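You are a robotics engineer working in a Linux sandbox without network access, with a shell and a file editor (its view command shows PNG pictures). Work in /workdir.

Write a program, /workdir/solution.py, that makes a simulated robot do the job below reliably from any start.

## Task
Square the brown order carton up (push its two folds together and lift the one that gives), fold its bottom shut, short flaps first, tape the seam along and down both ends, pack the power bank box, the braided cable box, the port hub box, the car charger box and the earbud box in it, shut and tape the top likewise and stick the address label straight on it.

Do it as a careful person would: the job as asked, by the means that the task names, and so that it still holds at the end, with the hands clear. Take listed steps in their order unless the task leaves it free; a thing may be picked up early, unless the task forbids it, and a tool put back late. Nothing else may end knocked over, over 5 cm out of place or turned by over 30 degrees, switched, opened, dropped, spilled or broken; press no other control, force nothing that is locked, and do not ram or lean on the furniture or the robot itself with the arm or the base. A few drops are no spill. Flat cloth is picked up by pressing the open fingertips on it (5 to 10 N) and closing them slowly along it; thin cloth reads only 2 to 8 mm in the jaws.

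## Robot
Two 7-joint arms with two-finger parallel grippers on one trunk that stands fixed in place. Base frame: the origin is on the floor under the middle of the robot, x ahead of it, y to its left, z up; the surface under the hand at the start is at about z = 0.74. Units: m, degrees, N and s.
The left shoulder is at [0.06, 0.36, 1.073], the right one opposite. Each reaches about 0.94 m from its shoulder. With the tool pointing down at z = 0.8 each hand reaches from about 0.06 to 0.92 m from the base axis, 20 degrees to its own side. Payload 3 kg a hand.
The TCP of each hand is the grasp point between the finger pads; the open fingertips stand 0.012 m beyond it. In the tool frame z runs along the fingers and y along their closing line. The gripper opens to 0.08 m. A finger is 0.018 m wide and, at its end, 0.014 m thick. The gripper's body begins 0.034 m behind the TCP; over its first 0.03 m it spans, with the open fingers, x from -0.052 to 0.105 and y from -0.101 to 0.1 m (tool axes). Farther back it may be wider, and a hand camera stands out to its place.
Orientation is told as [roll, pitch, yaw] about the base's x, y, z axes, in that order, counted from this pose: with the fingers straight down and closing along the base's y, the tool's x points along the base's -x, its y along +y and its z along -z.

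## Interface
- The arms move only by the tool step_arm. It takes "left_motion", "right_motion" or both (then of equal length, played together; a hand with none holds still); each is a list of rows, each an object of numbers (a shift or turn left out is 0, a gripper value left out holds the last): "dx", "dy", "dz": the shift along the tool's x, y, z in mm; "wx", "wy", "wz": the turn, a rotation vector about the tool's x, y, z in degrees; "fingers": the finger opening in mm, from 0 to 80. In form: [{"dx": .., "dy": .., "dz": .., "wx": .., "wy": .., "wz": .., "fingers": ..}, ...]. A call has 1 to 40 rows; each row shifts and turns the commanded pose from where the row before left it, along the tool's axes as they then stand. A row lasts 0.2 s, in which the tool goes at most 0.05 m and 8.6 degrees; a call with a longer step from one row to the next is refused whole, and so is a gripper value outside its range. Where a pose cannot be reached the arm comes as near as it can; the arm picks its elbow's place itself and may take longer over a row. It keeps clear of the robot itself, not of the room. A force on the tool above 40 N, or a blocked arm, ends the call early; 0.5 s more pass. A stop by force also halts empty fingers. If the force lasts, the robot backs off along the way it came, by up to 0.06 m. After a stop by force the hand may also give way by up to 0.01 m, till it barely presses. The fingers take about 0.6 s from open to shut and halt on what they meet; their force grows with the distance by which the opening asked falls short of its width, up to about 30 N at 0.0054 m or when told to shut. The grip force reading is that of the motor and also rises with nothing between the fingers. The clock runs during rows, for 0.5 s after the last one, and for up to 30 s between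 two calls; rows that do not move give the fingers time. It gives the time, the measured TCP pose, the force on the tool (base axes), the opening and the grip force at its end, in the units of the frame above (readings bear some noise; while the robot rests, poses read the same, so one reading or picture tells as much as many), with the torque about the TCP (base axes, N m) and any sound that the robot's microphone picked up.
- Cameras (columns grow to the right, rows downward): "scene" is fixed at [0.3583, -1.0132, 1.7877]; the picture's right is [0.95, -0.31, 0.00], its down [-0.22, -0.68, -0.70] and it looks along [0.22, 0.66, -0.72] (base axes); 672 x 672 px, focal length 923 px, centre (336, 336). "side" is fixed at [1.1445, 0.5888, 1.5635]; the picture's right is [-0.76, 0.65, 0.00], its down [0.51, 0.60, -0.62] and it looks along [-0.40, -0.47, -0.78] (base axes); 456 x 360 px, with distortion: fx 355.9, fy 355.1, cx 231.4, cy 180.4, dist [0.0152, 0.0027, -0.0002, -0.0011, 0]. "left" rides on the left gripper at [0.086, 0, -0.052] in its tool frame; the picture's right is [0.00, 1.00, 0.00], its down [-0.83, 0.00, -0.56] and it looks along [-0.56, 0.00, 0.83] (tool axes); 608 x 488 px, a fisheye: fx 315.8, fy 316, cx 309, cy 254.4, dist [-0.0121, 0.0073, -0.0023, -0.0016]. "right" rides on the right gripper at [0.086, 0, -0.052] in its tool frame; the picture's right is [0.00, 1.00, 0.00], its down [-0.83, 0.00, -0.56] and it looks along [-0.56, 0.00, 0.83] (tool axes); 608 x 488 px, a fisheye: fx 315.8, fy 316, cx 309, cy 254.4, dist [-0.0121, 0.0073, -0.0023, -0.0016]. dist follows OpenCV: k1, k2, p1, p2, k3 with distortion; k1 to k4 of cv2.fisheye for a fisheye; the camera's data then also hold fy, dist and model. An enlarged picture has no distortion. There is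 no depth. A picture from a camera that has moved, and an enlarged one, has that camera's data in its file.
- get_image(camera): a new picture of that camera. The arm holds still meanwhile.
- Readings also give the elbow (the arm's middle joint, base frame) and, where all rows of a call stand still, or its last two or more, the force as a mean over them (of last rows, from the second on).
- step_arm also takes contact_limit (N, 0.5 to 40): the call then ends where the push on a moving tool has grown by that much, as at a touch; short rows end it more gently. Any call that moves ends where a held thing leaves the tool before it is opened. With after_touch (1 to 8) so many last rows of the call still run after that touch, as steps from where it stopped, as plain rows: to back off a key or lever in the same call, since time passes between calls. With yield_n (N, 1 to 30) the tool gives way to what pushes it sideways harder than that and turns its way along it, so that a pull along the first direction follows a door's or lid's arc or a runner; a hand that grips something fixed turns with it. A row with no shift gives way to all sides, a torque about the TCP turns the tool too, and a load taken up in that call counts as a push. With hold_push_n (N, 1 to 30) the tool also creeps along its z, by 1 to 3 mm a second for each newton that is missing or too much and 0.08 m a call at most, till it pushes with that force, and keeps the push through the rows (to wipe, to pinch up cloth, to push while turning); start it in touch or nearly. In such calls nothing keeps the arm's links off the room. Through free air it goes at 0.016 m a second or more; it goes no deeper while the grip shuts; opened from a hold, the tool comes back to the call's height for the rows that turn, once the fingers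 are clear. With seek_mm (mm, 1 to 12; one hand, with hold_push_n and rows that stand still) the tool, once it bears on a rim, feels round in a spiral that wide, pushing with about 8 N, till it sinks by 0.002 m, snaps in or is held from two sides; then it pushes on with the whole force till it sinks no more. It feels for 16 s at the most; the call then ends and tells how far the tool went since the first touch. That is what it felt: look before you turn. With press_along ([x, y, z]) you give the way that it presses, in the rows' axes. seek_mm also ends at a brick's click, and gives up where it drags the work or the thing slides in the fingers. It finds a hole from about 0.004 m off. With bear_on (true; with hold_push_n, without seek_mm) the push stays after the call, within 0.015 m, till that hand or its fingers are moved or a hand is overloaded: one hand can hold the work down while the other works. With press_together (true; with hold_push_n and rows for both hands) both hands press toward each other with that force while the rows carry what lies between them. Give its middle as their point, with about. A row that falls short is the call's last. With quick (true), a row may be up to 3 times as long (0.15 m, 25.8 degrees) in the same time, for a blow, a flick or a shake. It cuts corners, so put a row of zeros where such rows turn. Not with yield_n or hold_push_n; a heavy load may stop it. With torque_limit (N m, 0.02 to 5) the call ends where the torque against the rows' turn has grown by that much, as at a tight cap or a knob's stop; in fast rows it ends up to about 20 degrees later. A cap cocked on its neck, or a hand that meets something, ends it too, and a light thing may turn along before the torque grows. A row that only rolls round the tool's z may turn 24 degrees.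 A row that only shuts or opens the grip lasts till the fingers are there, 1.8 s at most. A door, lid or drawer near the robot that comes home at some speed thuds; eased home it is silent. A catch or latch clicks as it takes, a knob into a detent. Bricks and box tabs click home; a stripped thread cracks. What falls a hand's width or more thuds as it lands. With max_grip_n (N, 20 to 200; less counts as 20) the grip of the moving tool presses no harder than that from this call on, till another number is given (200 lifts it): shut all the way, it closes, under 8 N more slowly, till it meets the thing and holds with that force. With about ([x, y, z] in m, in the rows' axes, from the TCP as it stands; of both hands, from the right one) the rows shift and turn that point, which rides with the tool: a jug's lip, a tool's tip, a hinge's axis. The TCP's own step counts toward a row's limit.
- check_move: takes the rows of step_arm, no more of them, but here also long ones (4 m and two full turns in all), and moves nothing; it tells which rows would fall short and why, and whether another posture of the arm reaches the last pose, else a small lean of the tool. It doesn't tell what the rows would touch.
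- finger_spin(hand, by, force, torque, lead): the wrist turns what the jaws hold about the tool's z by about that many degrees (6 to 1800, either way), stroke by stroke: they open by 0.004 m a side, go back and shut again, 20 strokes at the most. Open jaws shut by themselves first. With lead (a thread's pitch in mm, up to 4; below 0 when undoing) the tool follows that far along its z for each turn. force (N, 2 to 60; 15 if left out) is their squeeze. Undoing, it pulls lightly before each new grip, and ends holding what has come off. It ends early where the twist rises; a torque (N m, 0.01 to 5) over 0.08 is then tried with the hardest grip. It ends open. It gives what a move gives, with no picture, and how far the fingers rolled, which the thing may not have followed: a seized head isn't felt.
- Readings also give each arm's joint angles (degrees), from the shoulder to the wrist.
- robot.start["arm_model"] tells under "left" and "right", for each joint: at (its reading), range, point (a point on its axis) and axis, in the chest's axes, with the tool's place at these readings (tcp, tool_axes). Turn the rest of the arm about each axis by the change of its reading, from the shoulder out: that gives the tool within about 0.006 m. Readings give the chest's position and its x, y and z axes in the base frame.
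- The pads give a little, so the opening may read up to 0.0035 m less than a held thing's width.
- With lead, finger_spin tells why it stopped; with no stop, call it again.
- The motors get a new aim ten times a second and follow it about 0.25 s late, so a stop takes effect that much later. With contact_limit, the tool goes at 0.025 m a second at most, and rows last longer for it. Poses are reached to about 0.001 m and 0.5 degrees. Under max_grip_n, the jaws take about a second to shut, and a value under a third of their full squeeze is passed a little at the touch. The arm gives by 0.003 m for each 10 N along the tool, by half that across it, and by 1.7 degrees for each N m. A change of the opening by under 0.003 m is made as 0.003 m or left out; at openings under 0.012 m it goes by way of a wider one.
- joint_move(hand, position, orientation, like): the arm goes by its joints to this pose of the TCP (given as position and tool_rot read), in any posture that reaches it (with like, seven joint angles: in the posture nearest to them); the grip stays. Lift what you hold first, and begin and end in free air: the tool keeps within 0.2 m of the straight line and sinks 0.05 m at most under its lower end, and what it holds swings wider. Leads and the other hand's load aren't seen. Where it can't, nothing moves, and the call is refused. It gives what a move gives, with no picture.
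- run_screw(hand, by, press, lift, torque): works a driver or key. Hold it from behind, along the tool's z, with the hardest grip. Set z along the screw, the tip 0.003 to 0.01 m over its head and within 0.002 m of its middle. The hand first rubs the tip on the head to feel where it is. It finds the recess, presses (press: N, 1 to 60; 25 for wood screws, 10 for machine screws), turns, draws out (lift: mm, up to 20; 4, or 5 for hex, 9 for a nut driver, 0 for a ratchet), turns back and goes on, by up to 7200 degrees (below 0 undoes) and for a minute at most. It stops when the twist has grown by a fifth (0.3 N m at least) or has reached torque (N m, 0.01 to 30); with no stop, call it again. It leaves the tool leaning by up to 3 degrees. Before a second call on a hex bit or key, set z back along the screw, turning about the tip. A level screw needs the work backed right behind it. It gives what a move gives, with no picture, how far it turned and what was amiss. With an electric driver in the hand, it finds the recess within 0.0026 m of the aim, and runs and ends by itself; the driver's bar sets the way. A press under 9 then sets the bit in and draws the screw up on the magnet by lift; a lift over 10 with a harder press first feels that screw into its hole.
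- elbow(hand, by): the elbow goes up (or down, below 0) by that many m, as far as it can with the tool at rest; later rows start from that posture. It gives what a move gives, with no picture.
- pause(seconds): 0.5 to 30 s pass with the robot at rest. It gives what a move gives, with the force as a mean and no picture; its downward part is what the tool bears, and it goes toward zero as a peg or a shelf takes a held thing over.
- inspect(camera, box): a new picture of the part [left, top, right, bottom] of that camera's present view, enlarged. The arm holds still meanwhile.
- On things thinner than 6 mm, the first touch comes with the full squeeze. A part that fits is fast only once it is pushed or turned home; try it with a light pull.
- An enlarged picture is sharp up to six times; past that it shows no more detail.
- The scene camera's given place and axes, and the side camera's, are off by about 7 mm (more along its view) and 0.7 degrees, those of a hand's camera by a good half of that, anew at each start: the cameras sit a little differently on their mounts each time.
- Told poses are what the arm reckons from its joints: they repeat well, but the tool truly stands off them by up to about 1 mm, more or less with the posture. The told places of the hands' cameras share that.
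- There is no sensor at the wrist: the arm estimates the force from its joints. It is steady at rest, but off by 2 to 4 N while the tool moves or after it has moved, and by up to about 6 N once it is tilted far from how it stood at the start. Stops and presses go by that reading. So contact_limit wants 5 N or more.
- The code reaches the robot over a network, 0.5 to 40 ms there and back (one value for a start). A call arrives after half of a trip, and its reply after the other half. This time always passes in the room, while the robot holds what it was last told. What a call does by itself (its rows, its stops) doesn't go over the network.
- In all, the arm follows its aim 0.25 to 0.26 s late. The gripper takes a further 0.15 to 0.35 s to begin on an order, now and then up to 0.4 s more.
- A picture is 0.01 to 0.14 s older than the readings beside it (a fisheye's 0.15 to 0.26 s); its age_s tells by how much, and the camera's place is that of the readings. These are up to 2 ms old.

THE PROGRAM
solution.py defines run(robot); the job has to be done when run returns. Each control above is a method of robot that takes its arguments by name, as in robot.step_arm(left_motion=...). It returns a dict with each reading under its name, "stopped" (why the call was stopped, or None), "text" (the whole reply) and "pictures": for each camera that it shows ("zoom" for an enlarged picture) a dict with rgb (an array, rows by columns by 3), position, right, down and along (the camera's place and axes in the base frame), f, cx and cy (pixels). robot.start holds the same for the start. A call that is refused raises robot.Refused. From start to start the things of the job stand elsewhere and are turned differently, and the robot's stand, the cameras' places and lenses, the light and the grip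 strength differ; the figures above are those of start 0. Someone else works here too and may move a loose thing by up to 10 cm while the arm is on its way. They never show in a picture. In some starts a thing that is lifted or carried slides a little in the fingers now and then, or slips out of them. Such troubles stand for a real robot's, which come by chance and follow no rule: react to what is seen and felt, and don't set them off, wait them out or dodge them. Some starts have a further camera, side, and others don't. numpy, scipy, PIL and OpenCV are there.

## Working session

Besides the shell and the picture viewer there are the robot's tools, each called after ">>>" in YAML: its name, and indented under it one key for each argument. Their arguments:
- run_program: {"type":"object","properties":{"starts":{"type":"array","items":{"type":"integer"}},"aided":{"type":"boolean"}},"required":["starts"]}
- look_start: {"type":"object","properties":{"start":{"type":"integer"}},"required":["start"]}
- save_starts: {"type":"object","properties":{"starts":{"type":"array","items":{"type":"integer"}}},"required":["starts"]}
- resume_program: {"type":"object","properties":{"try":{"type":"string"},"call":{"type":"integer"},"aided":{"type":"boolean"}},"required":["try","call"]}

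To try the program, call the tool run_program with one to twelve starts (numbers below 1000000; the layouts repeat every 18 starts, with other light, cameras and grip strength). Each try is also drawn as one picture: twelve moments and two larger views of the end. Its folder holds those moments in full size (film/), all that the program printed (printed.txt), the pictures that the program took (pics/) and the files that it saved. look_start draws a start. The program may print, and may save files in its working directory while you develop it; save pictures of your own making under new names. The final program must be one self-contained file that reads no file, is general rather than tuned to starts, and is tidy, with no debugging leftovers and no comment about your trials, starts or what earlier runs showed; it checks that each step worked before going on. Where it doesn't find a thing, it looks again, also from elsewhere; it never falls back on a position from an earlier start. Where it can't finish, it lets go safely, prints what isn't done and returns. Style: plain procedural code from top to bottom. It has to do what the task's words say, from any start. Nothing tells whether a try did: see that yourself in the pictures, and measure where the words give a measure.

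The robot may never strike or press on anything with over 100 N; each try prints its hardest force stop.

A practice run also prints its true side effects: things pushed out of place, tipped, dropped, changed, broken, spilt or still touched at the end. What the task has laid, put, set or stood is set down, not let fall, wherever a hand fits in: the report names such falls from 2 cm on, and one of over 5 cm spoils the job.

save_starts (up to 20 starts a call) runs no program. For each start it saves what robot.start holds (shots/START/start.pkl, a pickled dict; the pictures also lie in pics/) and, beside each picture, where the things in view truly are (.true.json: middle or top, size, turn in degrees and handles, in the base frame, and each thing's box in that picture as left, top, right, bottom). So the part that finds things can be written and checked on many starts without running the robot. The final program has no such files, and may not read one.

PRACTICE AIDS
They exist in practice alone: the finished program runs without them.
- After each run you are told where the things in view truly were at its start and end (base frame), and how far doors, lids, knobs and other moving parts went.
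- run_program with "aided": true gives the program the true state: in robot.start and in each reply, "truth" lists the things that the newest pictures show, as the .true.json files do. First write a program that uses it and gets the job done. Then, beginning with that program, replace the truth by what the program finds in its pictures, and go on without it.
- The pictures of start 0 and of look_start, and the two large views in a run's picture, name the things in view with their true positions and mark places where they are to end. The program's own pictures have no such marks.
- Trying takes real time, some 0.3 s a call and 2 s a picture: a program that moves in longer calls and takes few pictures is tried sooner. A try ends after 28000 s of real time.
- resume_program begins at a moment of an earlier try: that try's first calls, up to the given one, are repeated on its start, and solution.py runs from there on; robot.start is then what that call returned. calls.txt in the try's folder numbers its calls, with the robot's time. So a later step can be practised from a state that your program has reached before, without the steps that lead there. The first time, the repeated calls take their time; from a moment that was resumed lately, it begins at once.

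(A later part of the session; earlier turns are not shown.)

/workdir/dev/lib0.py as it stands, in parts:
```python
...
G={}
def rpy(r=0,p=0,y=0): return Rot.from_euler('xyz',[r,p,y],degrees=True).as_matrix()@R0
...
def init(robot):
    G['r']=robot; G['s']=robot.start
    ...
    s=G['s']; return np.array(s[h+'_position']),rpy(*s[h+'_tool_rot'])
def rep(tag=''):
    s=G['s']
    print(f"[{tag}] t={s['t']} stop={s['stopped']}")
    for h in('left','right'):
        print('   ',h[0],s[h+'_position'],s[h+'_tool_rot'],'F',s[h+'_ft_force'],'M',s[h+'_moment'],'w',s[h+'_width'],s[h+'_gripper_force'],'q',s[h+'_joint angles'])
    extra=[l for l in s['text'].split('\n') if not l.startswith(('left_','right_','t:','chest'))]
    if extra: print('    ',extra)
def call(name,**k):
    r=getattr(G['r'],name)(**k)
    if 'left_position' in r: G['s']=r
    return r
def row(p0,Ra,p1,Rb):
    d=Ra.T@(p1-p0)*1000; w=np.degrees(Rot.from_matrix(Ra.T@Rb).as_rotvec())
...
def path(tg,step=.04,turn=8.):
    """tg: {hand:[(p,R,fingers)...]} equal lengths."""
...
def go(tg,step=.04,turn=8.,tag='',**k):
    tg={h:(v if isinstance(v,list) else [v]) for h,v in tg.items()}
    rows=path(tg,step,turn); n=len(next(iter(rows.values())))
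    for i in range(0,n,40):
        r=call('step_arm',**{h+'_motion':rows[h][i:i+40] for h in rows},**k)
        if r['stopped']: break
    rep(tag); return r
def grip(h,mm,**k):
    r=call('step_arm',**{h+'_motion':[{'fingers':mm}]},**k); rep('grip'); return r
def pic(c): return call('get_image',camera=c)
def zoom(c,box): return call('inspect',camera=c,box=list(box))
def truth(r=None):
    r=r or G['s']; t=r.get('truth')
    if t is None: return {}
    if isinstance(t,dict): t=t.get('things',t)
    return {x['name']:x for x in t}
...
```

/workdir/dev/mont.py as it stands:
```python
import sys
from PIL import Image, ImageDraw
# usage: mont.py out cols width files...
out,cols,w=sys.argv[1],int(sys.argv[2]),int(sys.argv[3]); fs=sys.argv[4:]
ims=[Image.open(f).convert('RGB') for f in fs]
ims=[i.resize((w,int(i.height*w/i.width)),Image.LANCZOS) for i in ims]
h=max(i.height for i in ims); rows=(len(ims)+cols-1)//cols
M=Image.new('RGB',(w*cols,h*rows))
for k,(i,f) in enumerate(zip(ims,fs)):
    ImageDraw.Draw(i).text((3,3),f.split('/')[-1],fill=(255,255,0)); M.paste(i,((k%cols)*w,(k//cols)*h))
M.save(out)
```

>>> run_program:
  starts: [11]

```text
start 11: the program ran to its end; ended at 22 s after 16 calls; force stops 0; side effects: none; picture: runs/003_start11/film.png
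truly, at the start (base frame, m): brown order carton middle [0.73, 0.09, 0.742], turned -90.0 degrees; power bank box middle [0.825, 0.285, 0.758], turned 1.0 degrees; brown order carton inside top [0.685, 0.09, 0.833], turned -90.0 degrees; braided cable box middle [0.83, 0.372, 0.753], turned -1.0 degrees; port hub box middle [0.81, -0.28, 0.754], turned 1.0 degrees; car charger box middle [0.68, 0.372, 0.758], turned -2.0 degrees; earbud box middle [0.685, 0.285, 0.759], turned 2.0 degrees; address label middle [0.815, -0.405, 0.815], turned -90.0 degrees; brown order carton left bottom flap middle [0.638, 0.13, 0.749], turned to 0.0 degrees (shut 90.0, open 0.0); brown order carton back bottom flap middle [0.634, -0.09, 0.752], turned to 0.0 degrees (shut 90.0, open 0.0); brown order carton right bottom flap middle [0.638, -0.13, 0.745], turned to -0.0 degrees (shut 90.0, open 0.0); brown order carton front bottom flap middle [0.634, 0.09, 0.742], turned to 0.0 degrees (shut 90.0, open 0.0); brown order carton back wall middle [0.73, -0.09, 0.752], turned to 178.0 degrees (shut 90.0, open 0.0); brown order carton left wall middle [0.73, 0.13, 0.749], turned to 2.0 degrees (shut 90.0, open 0.0); brown order carton back top flap middle [0.826, -0.09, 0.752], turned to 0.0 degrees (shut 90.0, open 0.0); red tape gun middle [0.646, -0.416, 0.769], turned 92.0 degrees
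truly, at the end (base frame, m): brown order carton middle [0.73, 0.09, 0.742], turned -90.0 degrees; power bank box middle [0.825, 0.285, 0.758], turned 1.0 degrees; brown order carton inside top [0.685, 0.09, 0.833], turned -90.0 degrees; braided cable box middle [0.83, 0.372, 0.753], turned -1.0 degrees; port hub box middle [0.81, -0.28, 0.754], turned 1.0 degrees; car charger box middle [0.68, 0.372, 0.758], turned -2.0 degrees; earbud box middle [0.685, 0.285, 0.759], turned 2.0 degrees; address label middle [0.815, -0.405, 0.815], turned -90.0 degrees; label feeder middle [0.841, -0.405, 0.777], turned -90.0 degrees; red tape gun middle [0.646, -0.416, 0.769], turned 92.0 degrees; brown order carton right wall middle [0.73, -0.13, 0.745], turned to 2.0 degrees (shut 90.0, open 0.0); brown order carton right bottom flap middle [0.638, -0.13, 0.745], turned to -0.0 degrees (shut 90.0, open 0.0); brown order carton left bottom flap middle [0.638, 0.13, 0.749], turned to 0.0 degrees (shut 90.0, open 0.0); brown order carton back wall middle [0.73, -0.09, 0.752], turned to 178.0 degrees (shut 90.0, open 0.0); brown order carton back top flap middle [0.826, -0.09, 0.752], turned to 0.0 degrees (shut 90.0, open 0.0)
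truly, parts that move: brown order carton left bottom flap turns from 90 (shut) to 0 (open) degrees: 0 at the start, 0 to 0 on the way, 0 at the end; brown order carton back bottom flap turns from 90 (shut) to 0 (open) degrees: 0 at the start, 0 to 0 on the way, 0 at the end; brown order carton right bottom flap turns from 90 (shut) to 0 (open) degrees: -0 at the start, -0 to -0 on the way, -0 at the end; brown order carton front bottom flap turns from 90 (shut) to 0 (open) degrees: 0 at the start, 0 to 0 on the way, 0 at the end; brown order carton back wall turns from 90 (shut) to 0 (open) degrees: 178 at the start, 178 to 178 on the way, 178 at the end; brown order carton left wall turns from 90 (shut) to 0 (open) degrees: 2 at the start, 2 to 2 on the way, 2 at the end; brown order carton back top flap turns from 90 (shut) to 0 (open) degrees: 0 at the start, 0 to 0 on the way, 0 at the end; brown order carton front top flap turns from 90 (shut) to 0 (open) degrees: 0 at the start, 0 to 0 on the way, 0 at the end
] t=5.9 stop=None
    l [0.4999, 0.4, 1.0502] [0.0, 0.0, 0.0] F [-0.2, 1.6, 1.4] M [-0.28, -0.17, 0.1] w 0.0799 0.0 q [-1.9, -16.9, -3.2, 140.1, -1.1, 56.7, -4.3]
    r [0.6969, -0.4196, 0.9604] [-0.2, 31.9, 0.1] F [-2.6, -0.5, -0.2] M [0.09, 0.11, -0.08] w 0.0799 0.1 q [-5.1, 46.0, 1.1, 63.6, -3.3, 102.3, -4.0]
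     ["right joints allow a turn about the tool's z of: [130.0, -220.0]"]
[gun] t=8.4 stop=None
    l [0.4996, 0.3998, 1.0503] [0.0, 0.0, 0.0] F [1.6, 1.6, -0.4] M [-0.19, -0.09, 0.14] w 0.0799 0.0 q [-1.9, -16.9, -3.1, 140.2, -1.1, 56.7, -4.3]
    r [0.731, -0.3004, 0.8588] [-0.1, 34.0, -0.1] F [-0.8, -2.6, 0.8] M [0.2, 0.19, -0.28] w 0.0799 0.1 q [2.9, 68.8, 3.6, 37.9, -0.5, 107.2, 5.3]
     ["right joints allow a turn about the tool's z of: [120.0, -220.0]"]
[gun] t=11.6 stop=None
    l [0.4994, 0.3998, 1.0506] [0.0, 0.0, 0.0] F [0.6, 2.0, 0.2] M [-0.33, -0.14, 0.11] w 0.0799 0.0 q [-1.9, -16.9, -3.1, 140.2, -1.1, 56.7, -4.3]
    r [0.6569, -0.2997, 0.8512] [22.1, 0.7, -78.3] F [0.4, -0.8, 1.1] M [0.22, -0.1, 0.03] w 0.0799 0.0 q [11.0, 24.9, -1.7, 129.2, 29.7, 4.4, 58.9]
     ["right joints allow a turn about the tool's z of: [80.0, -340.0]"]
[gun] t=16.0 stop=None
    l [0.4994, 0.4, 1.0506] [0.0, 0.0, 0.0] F [0.5, 2.4, -0.4] M [-0.27, 0.05, 0.14] w 0.0799 0.1 q [-1.9, -16.9, -3.1, 140.2, -1.1, 56.7, -4.3]
    r [0.7204, -0.3687, 0.9038] [23.1, 34.1, 15.4] F [-1.4, -0.9, 1.7] M [0.08, -0.02, -0.14] w 0.0799 0.0 q [-6.0, 71.3, 3.7, 28.0, 9.4, 119.1, -10.2]
     ['right hand out of reach, approached as far as the arm can: row 17 (row 17: the arm is stretched; short by 0.027 m and 7.0 degrees)', "right joints allow a turn about the tool's z of: [130.0, -200.0]"]
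[feeder] t=18.2 stop=None
    l [0.4996, 0.4, 1.0505] [0.0, 0.0, 0.0] F [1.0, 1.1, -1.0] M [-0.24, 0.09, 0.1] w 0.0799 0.0 q [-1.9, -16.9, -3.1, 140.2, -1.1, 56.7, -4.3]
    r [0.744, -0.4455, 0.9124] [-0.3, -20.2, 33.0] F [-0.6, 0.3, 0.3] M [0.03, -0.14, -0.09] w 0.0799 0.1 q [-19.3, 29.7, 11.7, 106.9, 15.5, 29.6, -55.3]
     ["right joints allow a turn about the tool's z of: [190.0, -200.0]"]
[feeder] t=22.3 stop=None
    l [0.4996, 0.3996, 1.0506] [0.0, 0.0, 0.0] F [1.4, 0.6, -0.1] M [-0.19, 0.08, 0.29] w 0.0799 0.0 q [-1.9, -16.9, -3.1, 140.2, -1.1, 56.7, -4.3]
    r [0.7702, -0.5014, 0.887] [0.3, -35.8, 84.1] F [-1.8, -1.9, 0.9] M [0.1, -0.13, -0.07] w 0.0799 0.0 q [-30.0, 50.6, 15.9, 73.4, 24.3, 68.1, -114.4]
     ["right joints allow a turn about the tool's z of: [240.0, -120.0]"]
```

```bash
cd /workdir; P=runs/003_start11/pics; ls $P | grep png; python3 dev/mont.py v/a.png 3 608 $P/*zoom.png
```

```text
000_left.png
000_right.png
000_scene.png
000_side.png
002_zoom.png
003_zoom.png
004_zoom.png
007_zoom.png
009_zoom.png
012_zoom.png
014_zoom.png
017_zoom.png
019_zoom.png
```

View /workdir/v/a.png

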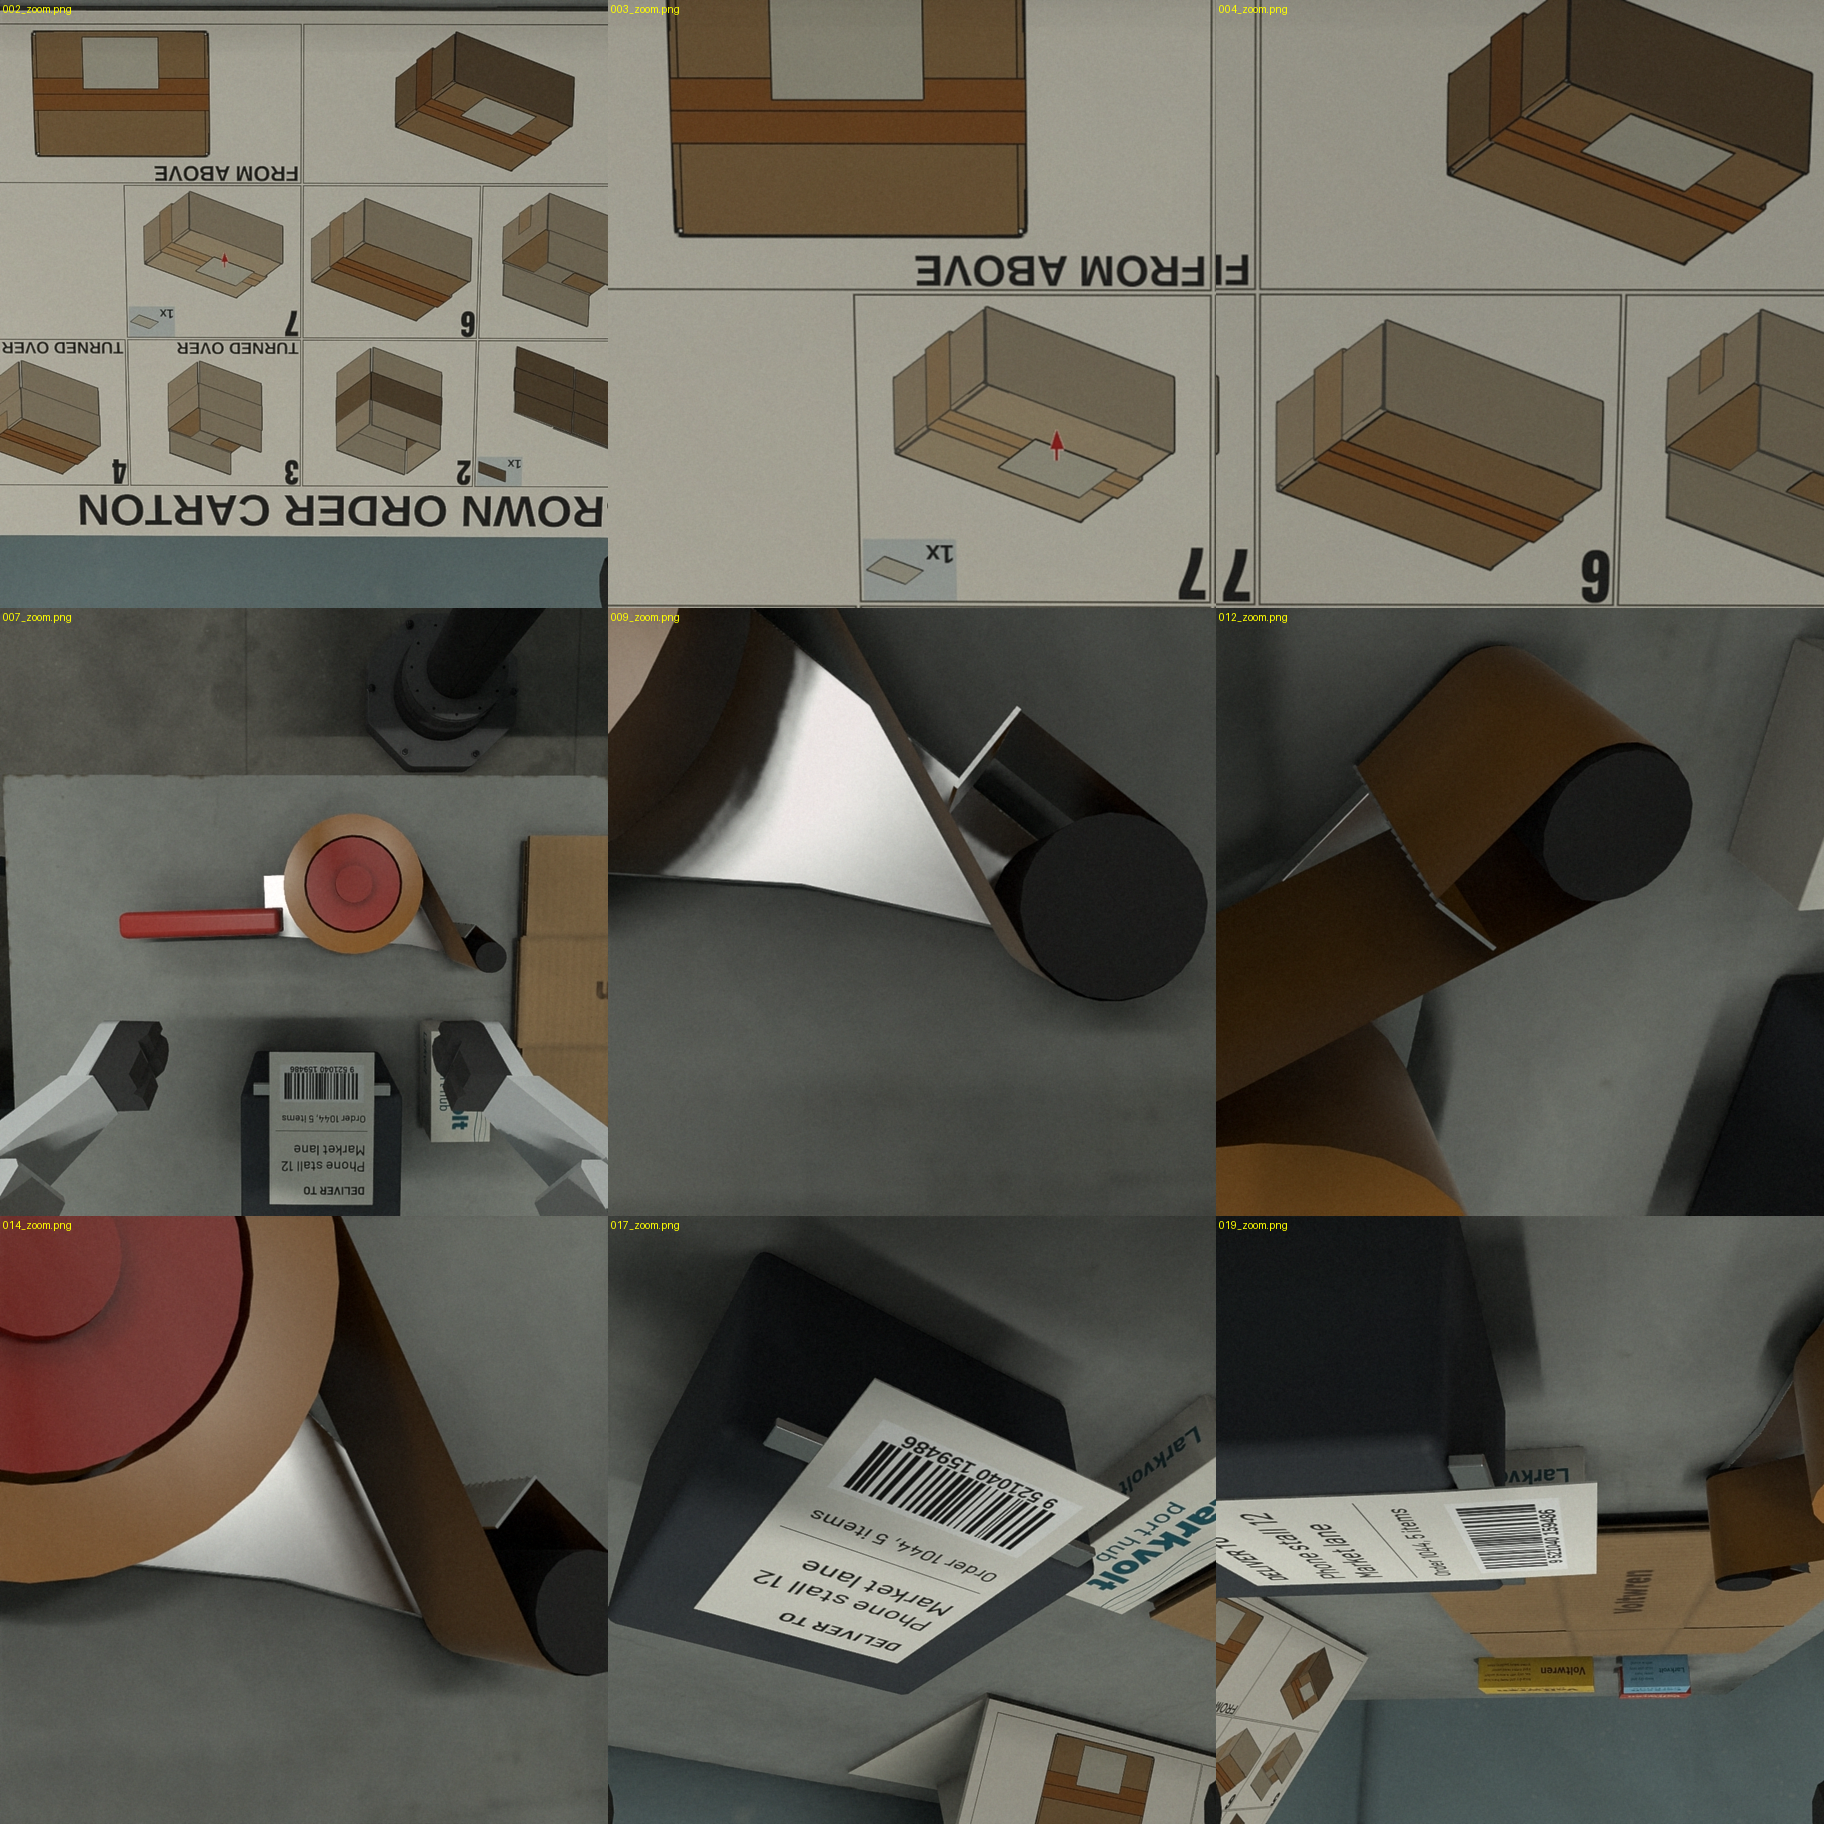

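```bash
cd /workdir; cat > dev/cam.py <<'E'
import numpy as np, cv2, json
def load(png):
    c=json.load(open(png.replace('.png','.json'))); c['rgb']=cv2.imread(png)[:,:,::-1].copy(); return c
def basis(c):
    M=np.column_stack([c['right'],c['down'],c['along']]).astype(float); u,_,v=np.linalg.svd(M); return u@v
def project(c,P):
    P=np.asarray(P,float); q=(P-np.array(c['position']))@basis(c); m=c.get('model')
    if m=='fisheye':
        r=np.hypot(q[...,0],q[...,1])+1e-12; t=np.arctan2(r,q[...,2]); k=c['dist']; t2=t*t
        s=t*(1+t2*(k[0]+t2*(k[1]+t2*(k[2]+t2*k[3]))))/r; x,y=q[...,0]*s,q[...,1]*s
    else:
        x,y=q[...,0]/q[...,2],q[...,1]/q[...,2]
        if m:
            k=c['dist']; r2=x*x+y*y; s=1+r2*(k[0]+r2*(k[1]+r2*k[4]))
            x,y=x*s+2*k[2]*x*y+k[3]*(r2+2*x*x),y*s+k[2]*(r2+2*y*y)+2*k[3]*x*y
    return np.stack([c['cx']+c['f']*x,c['cy']+c.get('fy',c['f'])*y],-1)
def ray(c,uv):
    uv=np.asarray(uv,float); x=(uv[...,0]-c['cx'])/c['f']; y=(uv[...,1]-c['cy'])/c.get('fy',c['f']); m=c.get('model')
    if m=='fisheye':
        d=np.hypot(x,y)+1e-12; t=d.copy(); k=c['dist']
        for _ in range(8):
            t2=t*t; t=d/(1+t2*(k[0]+t2*(k[1]+t2*(k[2]+t2*k[3]))))
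        q=np.stack([x/d*np.sin(t),y/d*np.sin(t),np.cos(t)],-1)
    else: q=np.stack([x,y,np.ones_like(x)],-1)
    q=q@basis(c).T; return q/np.linalg.norm(q,axis=-1,keepdims=True)
def onz(c,uv,z):
    r=ray(c,uv); p=np.array(c['position']); return p+r*((z-p[2])/r[...,2])[...,None]
def ortho(c,x0,x1,y0,y1,z,res):
    X,Y=np.meshgrid(np.arange(x1,x0,-res),np.arange(y1,y0,-res),indexing='ij')
    uv=project(c,np.stack([X,Y,np.full_like(X,z)],-1)).astype(np.float32)
    return cv2.remap(c['rgb'],uv[...,0]-.5,uv[...,1]-.5,cv2.INTER_LINEAR)
E
python3 - <<'E'
import sys; sys.path.insert(0,'dev')
from cam import *
np.set_printoptions(precision=4,suppress=True)
P='runs/003_start11/pics/'
c=load(P+'007_zoom.png'); print({k:v for k,v in c.items() if k!='rgb'})
for n,uv,z in [('hub',(353,275),.798),('roll l',(284,275),.794),('roll r',(423,275),.794),('roll t',(353,205),.794),('roller',(491,349),.794),('h end top',(120,305),.783),('h end bot',(120,330),.783),('h front top',(282,301),.783),('h front bot',(282,326),.783),('blade',(470,316),.794),('table edge',(300,167),.74)]:
    print(n,onz(c,uv,z))
c=load(P+'009_zoom.png')
for n,uv,z in [('roller',(505,298),.794),('roller r',(599,298),.794),('blade tip',(411,101),.794),('blade root',(346,182),.794),('plate',(194,276),.742),('plate',(383,318),.742),('plate',(262,97),.742)]:
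    print(n,onz(c,uv,z))
im=ortho(load(P+'007_zoom.png'),.56,.74,-.60,-.24,.794,.0003); cv2.imwrite('v/a.png',im[:,:,::-1])
E
```

```text
{'position': [0.6502, -0.4179, 1.05], 'right': [-0.0026, 1.0, -0.0028], 'down': [0.9991, 0.0027, 0.0414], 'along': [0.0414, -0.0027, -0.9991], 'f': 320.3, 'cx': 301.7, 'cy': 312.6, 'age_s': 0.25}
hub [ 0.6311 -0.3785  0.798 ]
roll l [ 0.6309 -0.4328  0.794 ]
roll r [ 0.6306 -0.3222  0.794 ]
roll t [ 0.5758 -0.3784  0.794 ]
roller [ 0.6896 -0.2666  0.794 ]
h end top [ 0.6553 -0.5703  0.783 ]
h end bot [ 0.6763 -0.5708  0.783 ]
h front top [ 0.6516 -0.4351  0.783 ]
h front bot [ 0.6725 -0.4351  0.783 ]
blade [ 0.6632 -0.2841  0.794 ]
table edge [ 0.5245 -0.4207  0.74  ]
roller [ 0.6874 -0.2709  0.794 ]
roller r [ 0.6874 -0.2581  0.794 ]
blade tip [ 0.6605 -0.2837  0.794 ]
blade root [ 0.6715 -0.2926  0.794 ]
plate [ 0.6832 -0.3184  0.742 ]
plate [ 0.6909 -0.2841  0.742 ]
plate [ 0.6507 -0.306   0.742 ]
```

```bash
cd /workdir; cat >> dev/lib0.py <<'E'
def look(h,c,t,up=(1,0,0)):
    c=np.array(c,float); a=np.array(t)-c; a/=np.linalg.norm(a)
    d=np.array(up,float); d-=a*(d@a); d/=np.linalg.norm(d); r=np.cross(d,a)
    Rc=np.column_stack([r,d,a]); Ct=np.column_stack([[0,1,0],[-.828,0,-.561],[-.561,0,.828]])
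    R=Rot.from_matrix(Rc@Ct.T).as_matrix()
    return c-R@np.array([.086,0,-.052]),R
E
cat > dev/e1.py <<'E'
def run(robot):
    init(robot)
    go({'left':([.6,.2,1.0],rpy()),'right':look('right',[.60,-.25,1.05],[.6,.2,1.05],(0,0,1))},tag='a')
    zoom('right',[199,144,419,364])
    go({'left':([.6,.2,1.0],rpy(0,0,90))},tag='a')
    zoom('right',[199,144,419,364])
    grip('left',0)
    go({'left':([.6,.2,1.0],rpy(0,0,-90))},tag='a')
    zoom('right',[199,144,419,364]); zoom('right',[269,180,349,260])
    go({'left':([.6,.2,1.0],rpy(0,0,0))},tag='a')
    zoom('right',[269,180,349,260])
    go({'left':([.6,.15,1.05],rpy(-90,0,0),80)},tag='a')
    zoom('right',[199,144,419,364])
E
cat dev/lib0.py dev/e1.py > solution.py
```

```text
(no output)
```

>>> run_program:
  starts: [11]
  aided: true

```text
start 11: the program ran to its end; ended at 18 s after 12 calls; force stops 0; side effects: none; picture: runs/004_start11/film.png
truly, at the start (base frame, m): brown order carton middle [0.73, 0.09, 0.742], turned -90.0 degrees; power bank box middle [0.825, 0.285, 0.758], turned 1.0 degrees; brown order carton inside top [0.685, 0.09, 0.833], turned -90.0 degrees; braided cable box middle [0.83, 0.372, 0.753], turned -1.0 degrees; port hub box middle [0.81, -0.28, 0.754], turned 1.0 degrees; car charger box middle [0.68, 0.372, 0.758], turned -2.0 degrees; earbud box middle [0.685, 0.285, 0.759], turned 2.0 degrees; address label middle [0.815, -0.405, 0.815], turned -90.0 degrees; brown order carton left bottom flap middle [0.638, 0.13, 0.749], turned to 0.0 degrees (shut 90.0, open 0.0); brown order carton back bottom flap middle [0.634, -0.09, 0.752], turned to 0.0 degrees (shut 90.0, open 0.0); brown order carton right bottom flap middle [0.638, -0.13,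 0.745], turned to -0.0 degrees (shut 90.0, open 0.0); brown order carton front bottom flap middle [0.634, 0.09, 0.742], turned to 0.0 degrees (shut 90.0, open 0.0); brown order carton back wall middle [0.73, -0.09, 0.752], turned to 178.0 degrees (shut 90.0, open 0.0); brown order carton left wall middle [0.73, 0.13, 0.749], turned to 2.0 degrees (shut 90.0, open 0.0); brown order carton back top flap middle [0.826, -0.09, 0.752], turned to 0.0 degrees (shut 90.0, open 0.0); red tape gun middle [0.646, -0.416, 0.769], turned 92.0 degrees
truly, at the end (base frame, m): brown order carton middle [0.73, 0.09, 0.742], turned -90.0 degrees; power bank box middle [0.825, 0.285, 0.758], turned 1.0 degrees; brown order carton inside top [0.685, 0.09, 0.833], turned -90.0 degrees; braided cable box middle [0.83, 0.372, 0.753], turned -1.0 degrees; port hub box middle [0.81, -0.28, 0.754], turned 1.0 degrees; car charger box middle [0.68, 0.372, 0.758], turned -2.0 degrees; earbud box middle [0.685, 0.285, 0.759], turned 2.0 degrees; address label middle [0.815, -0.405, 0.815], turned -90.0 degrees; brown order carton left bottom flap middle [0.638, 0.13, 0.749], turned to 0.0 degrees (shut 90.0, open 0.0); brown order carton front bottom flap middle [0.634, 0.09, 0.742], turned to 0.0 degrees (shut 90.0, open 0.0); brown order carton left wall middle [0.73, 0.13, 0.749], turned to 2.0 degrees (shut 90.0, open 0.0); brown order carton back bottom flap middle [0.634, -0.09, 0.752], turned to 0.0 degrees (shut 90.0, open 0.0); brown order carton right bottom flap middle [0.638, -0.13, 0.745], turned to -0.0 degrees (shut 90.0, open 0.0); brown order carton back wall middle [0.73, -0.09, 0.752], turned to 178.0 degrees (shut 90.0, open 0.0); brown order carton left top flap middle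 [0.822, 0.13, 0.749], turned to 0.0 degrees (shut 90.0, open 0.0); brown order carton front top flap middle [0.826, 0.09, 0.742], turned to 0.0 degrees (shut 90.0, open 0.0)
truly, parts that move: brown order carton left bottom flap turns from 90 (shut) to 0 (open) degrees: 0 at the start, 0 to 0 on the way, 0 at the end; brown order carton back bottom flap turns from 90 (shut) to 0 (open) degrees: 0 at the start, 0 to 0 on the way, 0 at the end; brown order carton right bottom flap turns from 90 (shut) to 0 (open) degrees: -0 at the start, -0 to -0 on the way, -0 at the end; brown order carton front bottom flap turns from 90 (shut) to 0 (open) degrees: 0 at the start, 0 to 0 on the way, 0 at the end; brown order carton back wall turns from 90 (shut) to 0 (open) degrees: 178 at the start, 178 to 178 on the way, 178 at the end; brown order carton left wall turns from 90 (shut) to 0 (open) degrees: 2 at the start, 2 to 2 on the way, 2 at the end; brown order carton back top flap turns from 90 (shut) to 0 (open) degrees: 0 at the start, 0 to 0 on the way, 0 at the end; brown order carton left top flap turns from 90 (shut) to 0 (open) degrees: 0 at the start, 0 to 0 on the way, 0 at the end
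2] w 0.0799 0.0 q [6.9, 7.4, 9.8, 120.4, -1.6, 52.3, 17.6]
    r [0.5997, -0.1588, 1.0926] [-0.2, -55.7, 90.3] F [-0.7, -2.3, 2.1] M [0.02, 0.07, -0.12] w 0.0799 0.1 q [20.2, 2.9, -14.1, 120.6, 63.6, 67.7, -116.4]
     ["left joints allow a turn about the tool's z of: [230.0, -100.0]", "right joints allow a turn about the tool's z of: [230.0, -90.0]"]
[a] t=6.2 stop=None
    l [0.5998, 0.2002, 1.0006] [0.0, -0.2, 90.2] F [-0.4, 1.0, 0.0] M [-0.08, -0.21, 0.07] w 0.0799 0.0 q [12.0, 7.1, 4.6, 120.6, -0.9, 52.5, 107.3]
    r [0.5994, -0.1585, 1.0926] [-0.1, -55.7, 90.2] F [-1.3, -2.3, 2.4] M [0.01, 0.06, -0.19] w 0.0799 0.0 q [20.2, 2.9, -14.0, 120.7, 63.6, 67.7, -116.3]
     ["left joints allow a turn about the tool's z of: [320.0, -10.0]"]
[grip] t=7.8 stop=None
    l [0.5998, 0.2002, 1.0007] [0.0, -0.2, 90.1] F [-0.3, 0.9, -0.1] M [-0.06, -0.21, 0.08] w 0.0 20.2 q [12.0, 7.0, 4.6, 120.6, -0.9, 52.5, 107.2]
    r [0.5994, -0.1586, 1.0926] [-0.1, -55.7, 90.2] F [-1.2, -2.3, 2.3] M [0.04, 0.04, -0.18] w 0.0799 0.1 q [20.2, 2.9, -14.0, 120.7, 63.6, 67.7, -116.3]
     ["left joints allow a turn about the tool's z of: [320.0, -10.0]"]
[a] t=11.2 stop=None
    l [0.5986, 0.1985, 1.0032] [-0.5, 0.0, 148.1] F [1.0, 1.4, 0.0] M [-0.14, 0.03, 0.22] w 0.0 20.0 q [83.2, 98.7, -111.9, 113.9, 89.0, 113.0, 118.8]
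    r [0.5996, -0.1587, 1.0925] [-0.1, -55.7, 90.2] F [-1.5, -0.8, 1.1] M [-0.04, 0.05, -0.17] w 0.0799 0.1 q [20.2, 3.0, -14.0, 120.6, 63.6, 67.7, -116.3]
     ['left hand out of reach, approached as far as the arm can: row 8 (row 8: joint 2, 7 at its end (1 is at the shoulder); short by 0.002 m and 4.0 degrees)', "left joints allow a turn about the tool's z of: [330.0, 0.0]"]
[a] t=15.6 stop=None
    l [0.6003, 0.201, 0.9989] [-0.1, 0.0, -0.2] F [0.2, 1.7, 0.5] M [-0.14, -0.07, 0.11] w 0.0 20.1 q [90.2, 70.1, -97.3, 115.0, 69.1, 87.9, -25.9]
    r [0.5996, -0.1589, 1.0924] [-0.1, -55.7, 90.1] F [-1.5, -0.9, 0.2] M [0.01, 0.04, -0.22] w 0.0799 0.1 q [20.2, 3.0, -14.0, 120.7, 63.6, 67.7, -116.4]
     ["left joints allow a turn about the tool's z of: [210.0, -140.0]"]
[a] t=18.5 stop=None
    l [0.6006, 0.1492, 1.0499] [-89.9, 0.0, 0.0] F [-1.0, 5.0, -1.5] M [-0.48, 0.55, 0.27] w 0.0799 0.1 q [61.0, 36.6, -68.3, 123.7, 111.4, 116.5, -44.7]
    r [0.5995, -0.1588, 1.0925] [-0.1, -55.7, 90.2] F [-1.4, -1.2, 0.7] M [0.07, 0.0, -0.27] w 0.0799 0.1 q [20.2, 2.9, -14.0, 120.7, 63.6, 67.7, -116.4]
     ["left joints allow a turn about the tool's z of: [190.0, -160.0]"]
```

```bash
cd /workdir; P=runs/004_start11/pics; ls $P | grep png; python3 dev/mont.py v/a.png 3 608 $P/*zoom.png
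```

```text
000_left.png
000_right.png
000_scene.png
000_side.png
002_zoom.png
005_zoom.png
008_zoom.png
009_zoom.png
012_zoom.png
015_zoom.png
```

View /workdir/v/a.png

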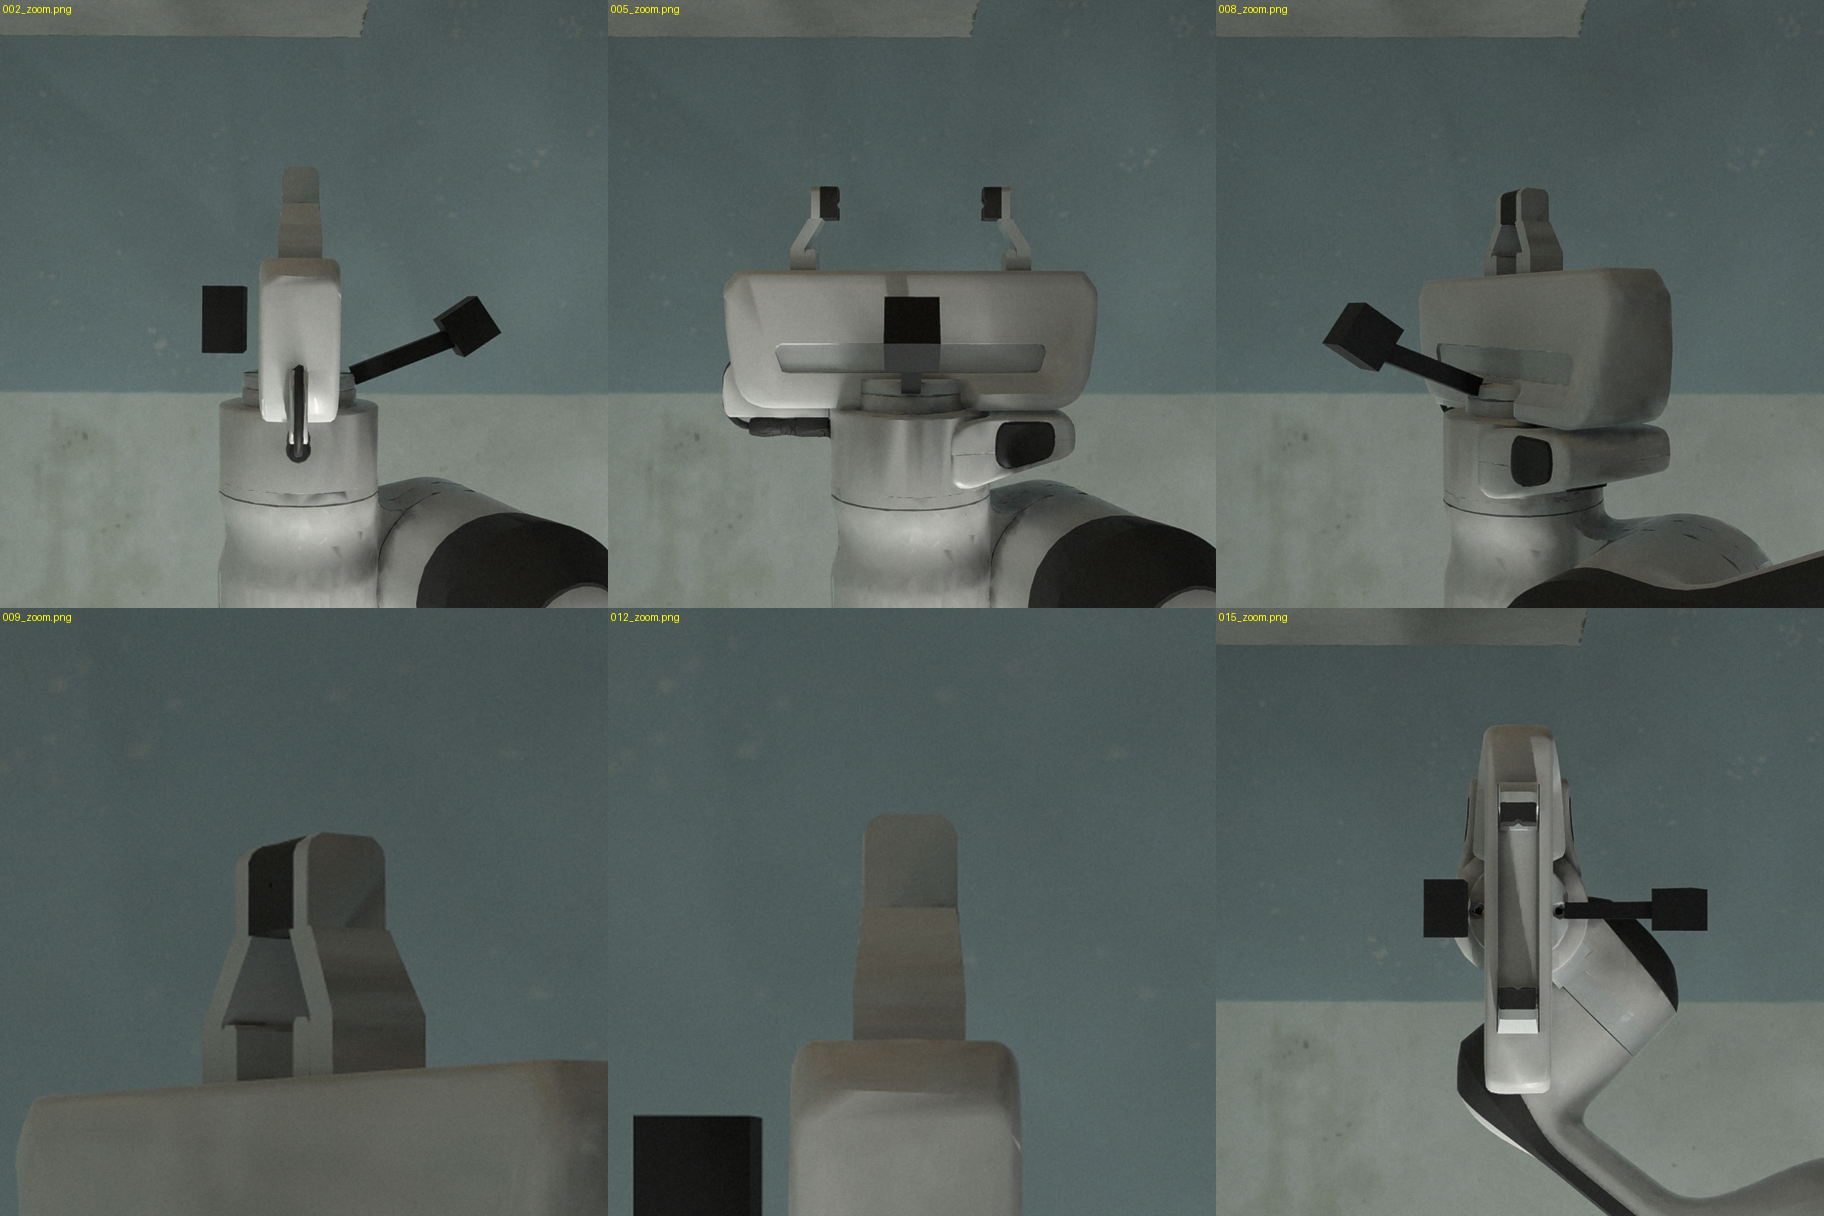

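```bash
cd /workdir; python3 - <<'E'
s=open('dev/lib0.py').read()
s=s.replace("def rep(tag=''):\n    s=G['s']","""_log=open('log.txt','a',buffering=1) if __name__!='__main__' else None
def log(*a): print(*a,file=_log)
def ang(r=None):
    T=truth(r); o={}
    for n,t in T.items():
        if 'now' in t: o[''.join(w[0] for w in n.split()[3:]).replace('w','W') if 'wall' in n else n.split()[3][0]+n.split()[4][0].upper()]=int(t['now'])
    c=T.get('brown order carton')
    return ' '.join(f'{k}={v}' for k,v in sorted(o.items()))+(f" C={c['centre']} y{c['yaw']} t{c['tilt']}" if c else '')
def rep(tag=''):
    s=G['s']; print=log
    print(f"#{G.get('n',0)} [{tag}] t={s['t']} stop={s['stopped']}",ang())
    for h in G.get('hands',('left','right')):
        print('   ',h[0],s[h+'_position'],s[h+'_tool_rot'],'F',s[h+'_ft_force'],'w',s[h+'_width'],s[h+'_gripper_force'],*(['q',[int(x) for x in s[h+'_joint angles']]] if G.get('q') else []))
    extra=[l for l in s['text'].split('\\n') if not l.startswith(('left_','right_','t:','chest')) and 'joints allow' not in l]
    if extra: print('    ',extra)
def _old():
    s=G['s']""")
s=s.replace("    r=getattr(G['r'],name)(**k)\n","    r=getattr(G['r'],name)(**k); G['n']=G.get('n',0)+1\n")
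s=s.replace("    if 'left_position' in r: G['s']=r\n","    if 'left_position' in r: G['s']=r\n    elif 'truth' in r: G['s']={**G['s'],'truth':r['truth']}\n")
open('dev/lib0.py','w').write(s)
E
cat > dev/e1.py <<'E'
def run(robot):
    init(robot)
    RL,RR=rpy(0,0,-90),rpy(0,0,90)
    go({'left':([.73,.24,.85],RL,60),'right':([.73,-.24,.85],RR,60)},tag='a')
    go({'left':([.73,.238,.755],RL),'right':([.73,-.238,.755],RR)},step=.02,tag='down')
    pic('left');pic('right');pic('side');pic('scene')
    go({'left':([.73,.231,.755],RL),'right':([.73,-.232,.755],RR)},step=.002,tag='near')
    def C(a): return [.73,-.04-.18*np.cos(np.radians(a))-.010,.755+.18*(np.sin(np.radians(a))-np.sin(np.radians(2)))]
    for a in (3,5,8,12,18,25,35,45):
        go({'right':(C(a),RR)},step=.004,tag=f'a{a}')
    pic('left');pic('right');pic('side');pic('scene')
    p=np.array(C(45))
    go({'right':(p+[0,-.06,0.0],RR)},step=.005,tag='rel')
    call('pause',seconds=2); rep()
    pic('scene')
    call('pause',seconds=20); rep()
E
cat dev/lib0.py dev/e1.py > solution.py
```

```text
(no output)
```

>>> run_program:
  starts: [11]
  aided: true

```text
start 11: the program ran to its end; ended at 44 s after 23 calls; force stops 0; side effects: none; picture: runs/005_start11/film.png
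truly, at the start (base frame, m): brown order carton middle [0.73, 0.09, 0.742], turned -90.0 degrees; power bank box middle [0.825, 0.285, 0.758], turned 1.0 degrees; brown order carton inside top [0.685, 0.09, 0.833], turned -90.0 degrees; braided cable box middle [0.83, 0.372, 0.753], turned -1.0 degrees; port hub box middle [0.81, -0.28, 0.754], turned 1.0 degrees; car charger box middle [0.68, 0.372, 0.758], turned -2.0 degrees; earbud box middle [0.685, 0.285, 0.759], turned 2.0 degrees; address label middle [0.815, -0.405, 0.815], turned -90.0 degrees; brown order carton left bottom flap middle [0.638, 0.13, 0.749], turned to 0.0 degrees (shut 90.0, open 0.0); brown order carton back bottom flap middle [0.634, -0.09, 0.752], turned to 0.0 degrees (shut 90.0, open 0.0); brown order carton right bottom flap middle [0.638, -0.13, 0.745], turned to -0.0 degrees (shut 90.0, open 0.0); brown order carton front bottom flap middle [0.634, 0.09, 0.742], turned to 0.0 degrees (shut 90.0, open 0.0); brown order carton back wall middle [0.73, -0.09, 0.752], turned to 178.0 degrees (shut 90.0, open 0.0); brown order carton left wall middle [0.73, 0.13, 0.749], turned to 2.0 degrees (shut 90.0, open 0.0); brown order carton back top flap middle [0.826, -0.09, 0.752], turned to 0.0 degrees (shut 90.0, open 0.0); red tape gun middle [0.646, -0.416, 0.769], turned 92.0 degrees
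truly, at the end (base frame, m): brown order carton middle [0.73, 0.09, 0.742], turned -90.0 degrees; power bank box middle [0.825, 0.285, 0.758], turned 1.0 degrees; brown order carton inside top [0.685, 0.09, 0.833], turned -90.0 degrees; braided cable box middle [0.83, 0.372, 0.753], turned -1.0 degrees; port hub box middle [0.81, -0.28, 0.754], turned 1.0 degrees; car charger box middle [0.68, 0.372, 0.758], turned -2.0 degrees; earbud box middle [0.685, 0.285, 0.759], turned 2.0 degrees; address label middle [0.815, -0.405, 0.815], turned -90.0 degrees; brown order carton left wall middle [0.73, 0.131, 0.749], turned to 2.0 degrees (shut 90.0, open 0.0); brown order carton left top flap middle [0.822, 0.131, 0.749], turned to 0.0 degrees (shut 90.0, open 0.0); brown order carton left bottom flap middle [0.638, 0.131, 0.749], turned to 0.0 degrees (shut 90.0, open 0.0); brown order carton right wall middle [0.73, -0.13, 0.745], turned to 2.0 degrees (shut 90.0, open 0.0); brown order carton front top flap middle [0.826, 0.09, 0.742], turned to 0.0 degrees (shut 90.0, open 0.0); brown order carton front bottom flap middle [0.634, 0.09, 0.742], turned to 0.0 degrees (shut 90.0, open 0.0); brown order carton back wall middle [0.73, -0.089, 0.752], turned to 178.0 degrees (shut 90.0, open 0.0); brown order carton right top flap middle [0.822, -0.13, 0.745], turned to -0.0 degrees (shut 90.0, open 0.0)
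truly, parts that move: brown order carton left bottom flap turns from 90 (shut) to 0 (open) degrees: 0 at the start, 0 to 0 on the way, 0 at the end; brown order carton back bottom flap turns from 90 (shut) to 0 (open) degrees: 0 at the start, 0 to 0 on the way, 0 at the end; brown order carton right bottom flap turns from 90 (shut) to 0 (open) degrees: -0 at the start, -0 to -0 on the way, -0 at the end; brown order carton front bottom flap turns from 90 (shut) to 0 (open) degrees: 0 at the start, 0 to 0 on the way, 0 at the end; brown order carton back wall turns from 90 (shut) to 0 (open) degrees: 178 at the start, 178 to 178 on the way, 178 at the end; brown order carton left wall turns from 90 (shut) to 0 (open) degrees: 2 at the start, 2 to 2 on the way, 2 at the end; brown order carton back top flap turns from 90 (shut) to 0 (open) degrees: 0 at the start, 0 to 0 on the way, 0 at the end; brown order carton left top flap turns from 90 (shut) to 0 (open) degrees: 0 at the start, 0 to 0 on the way, 0 at the end
```

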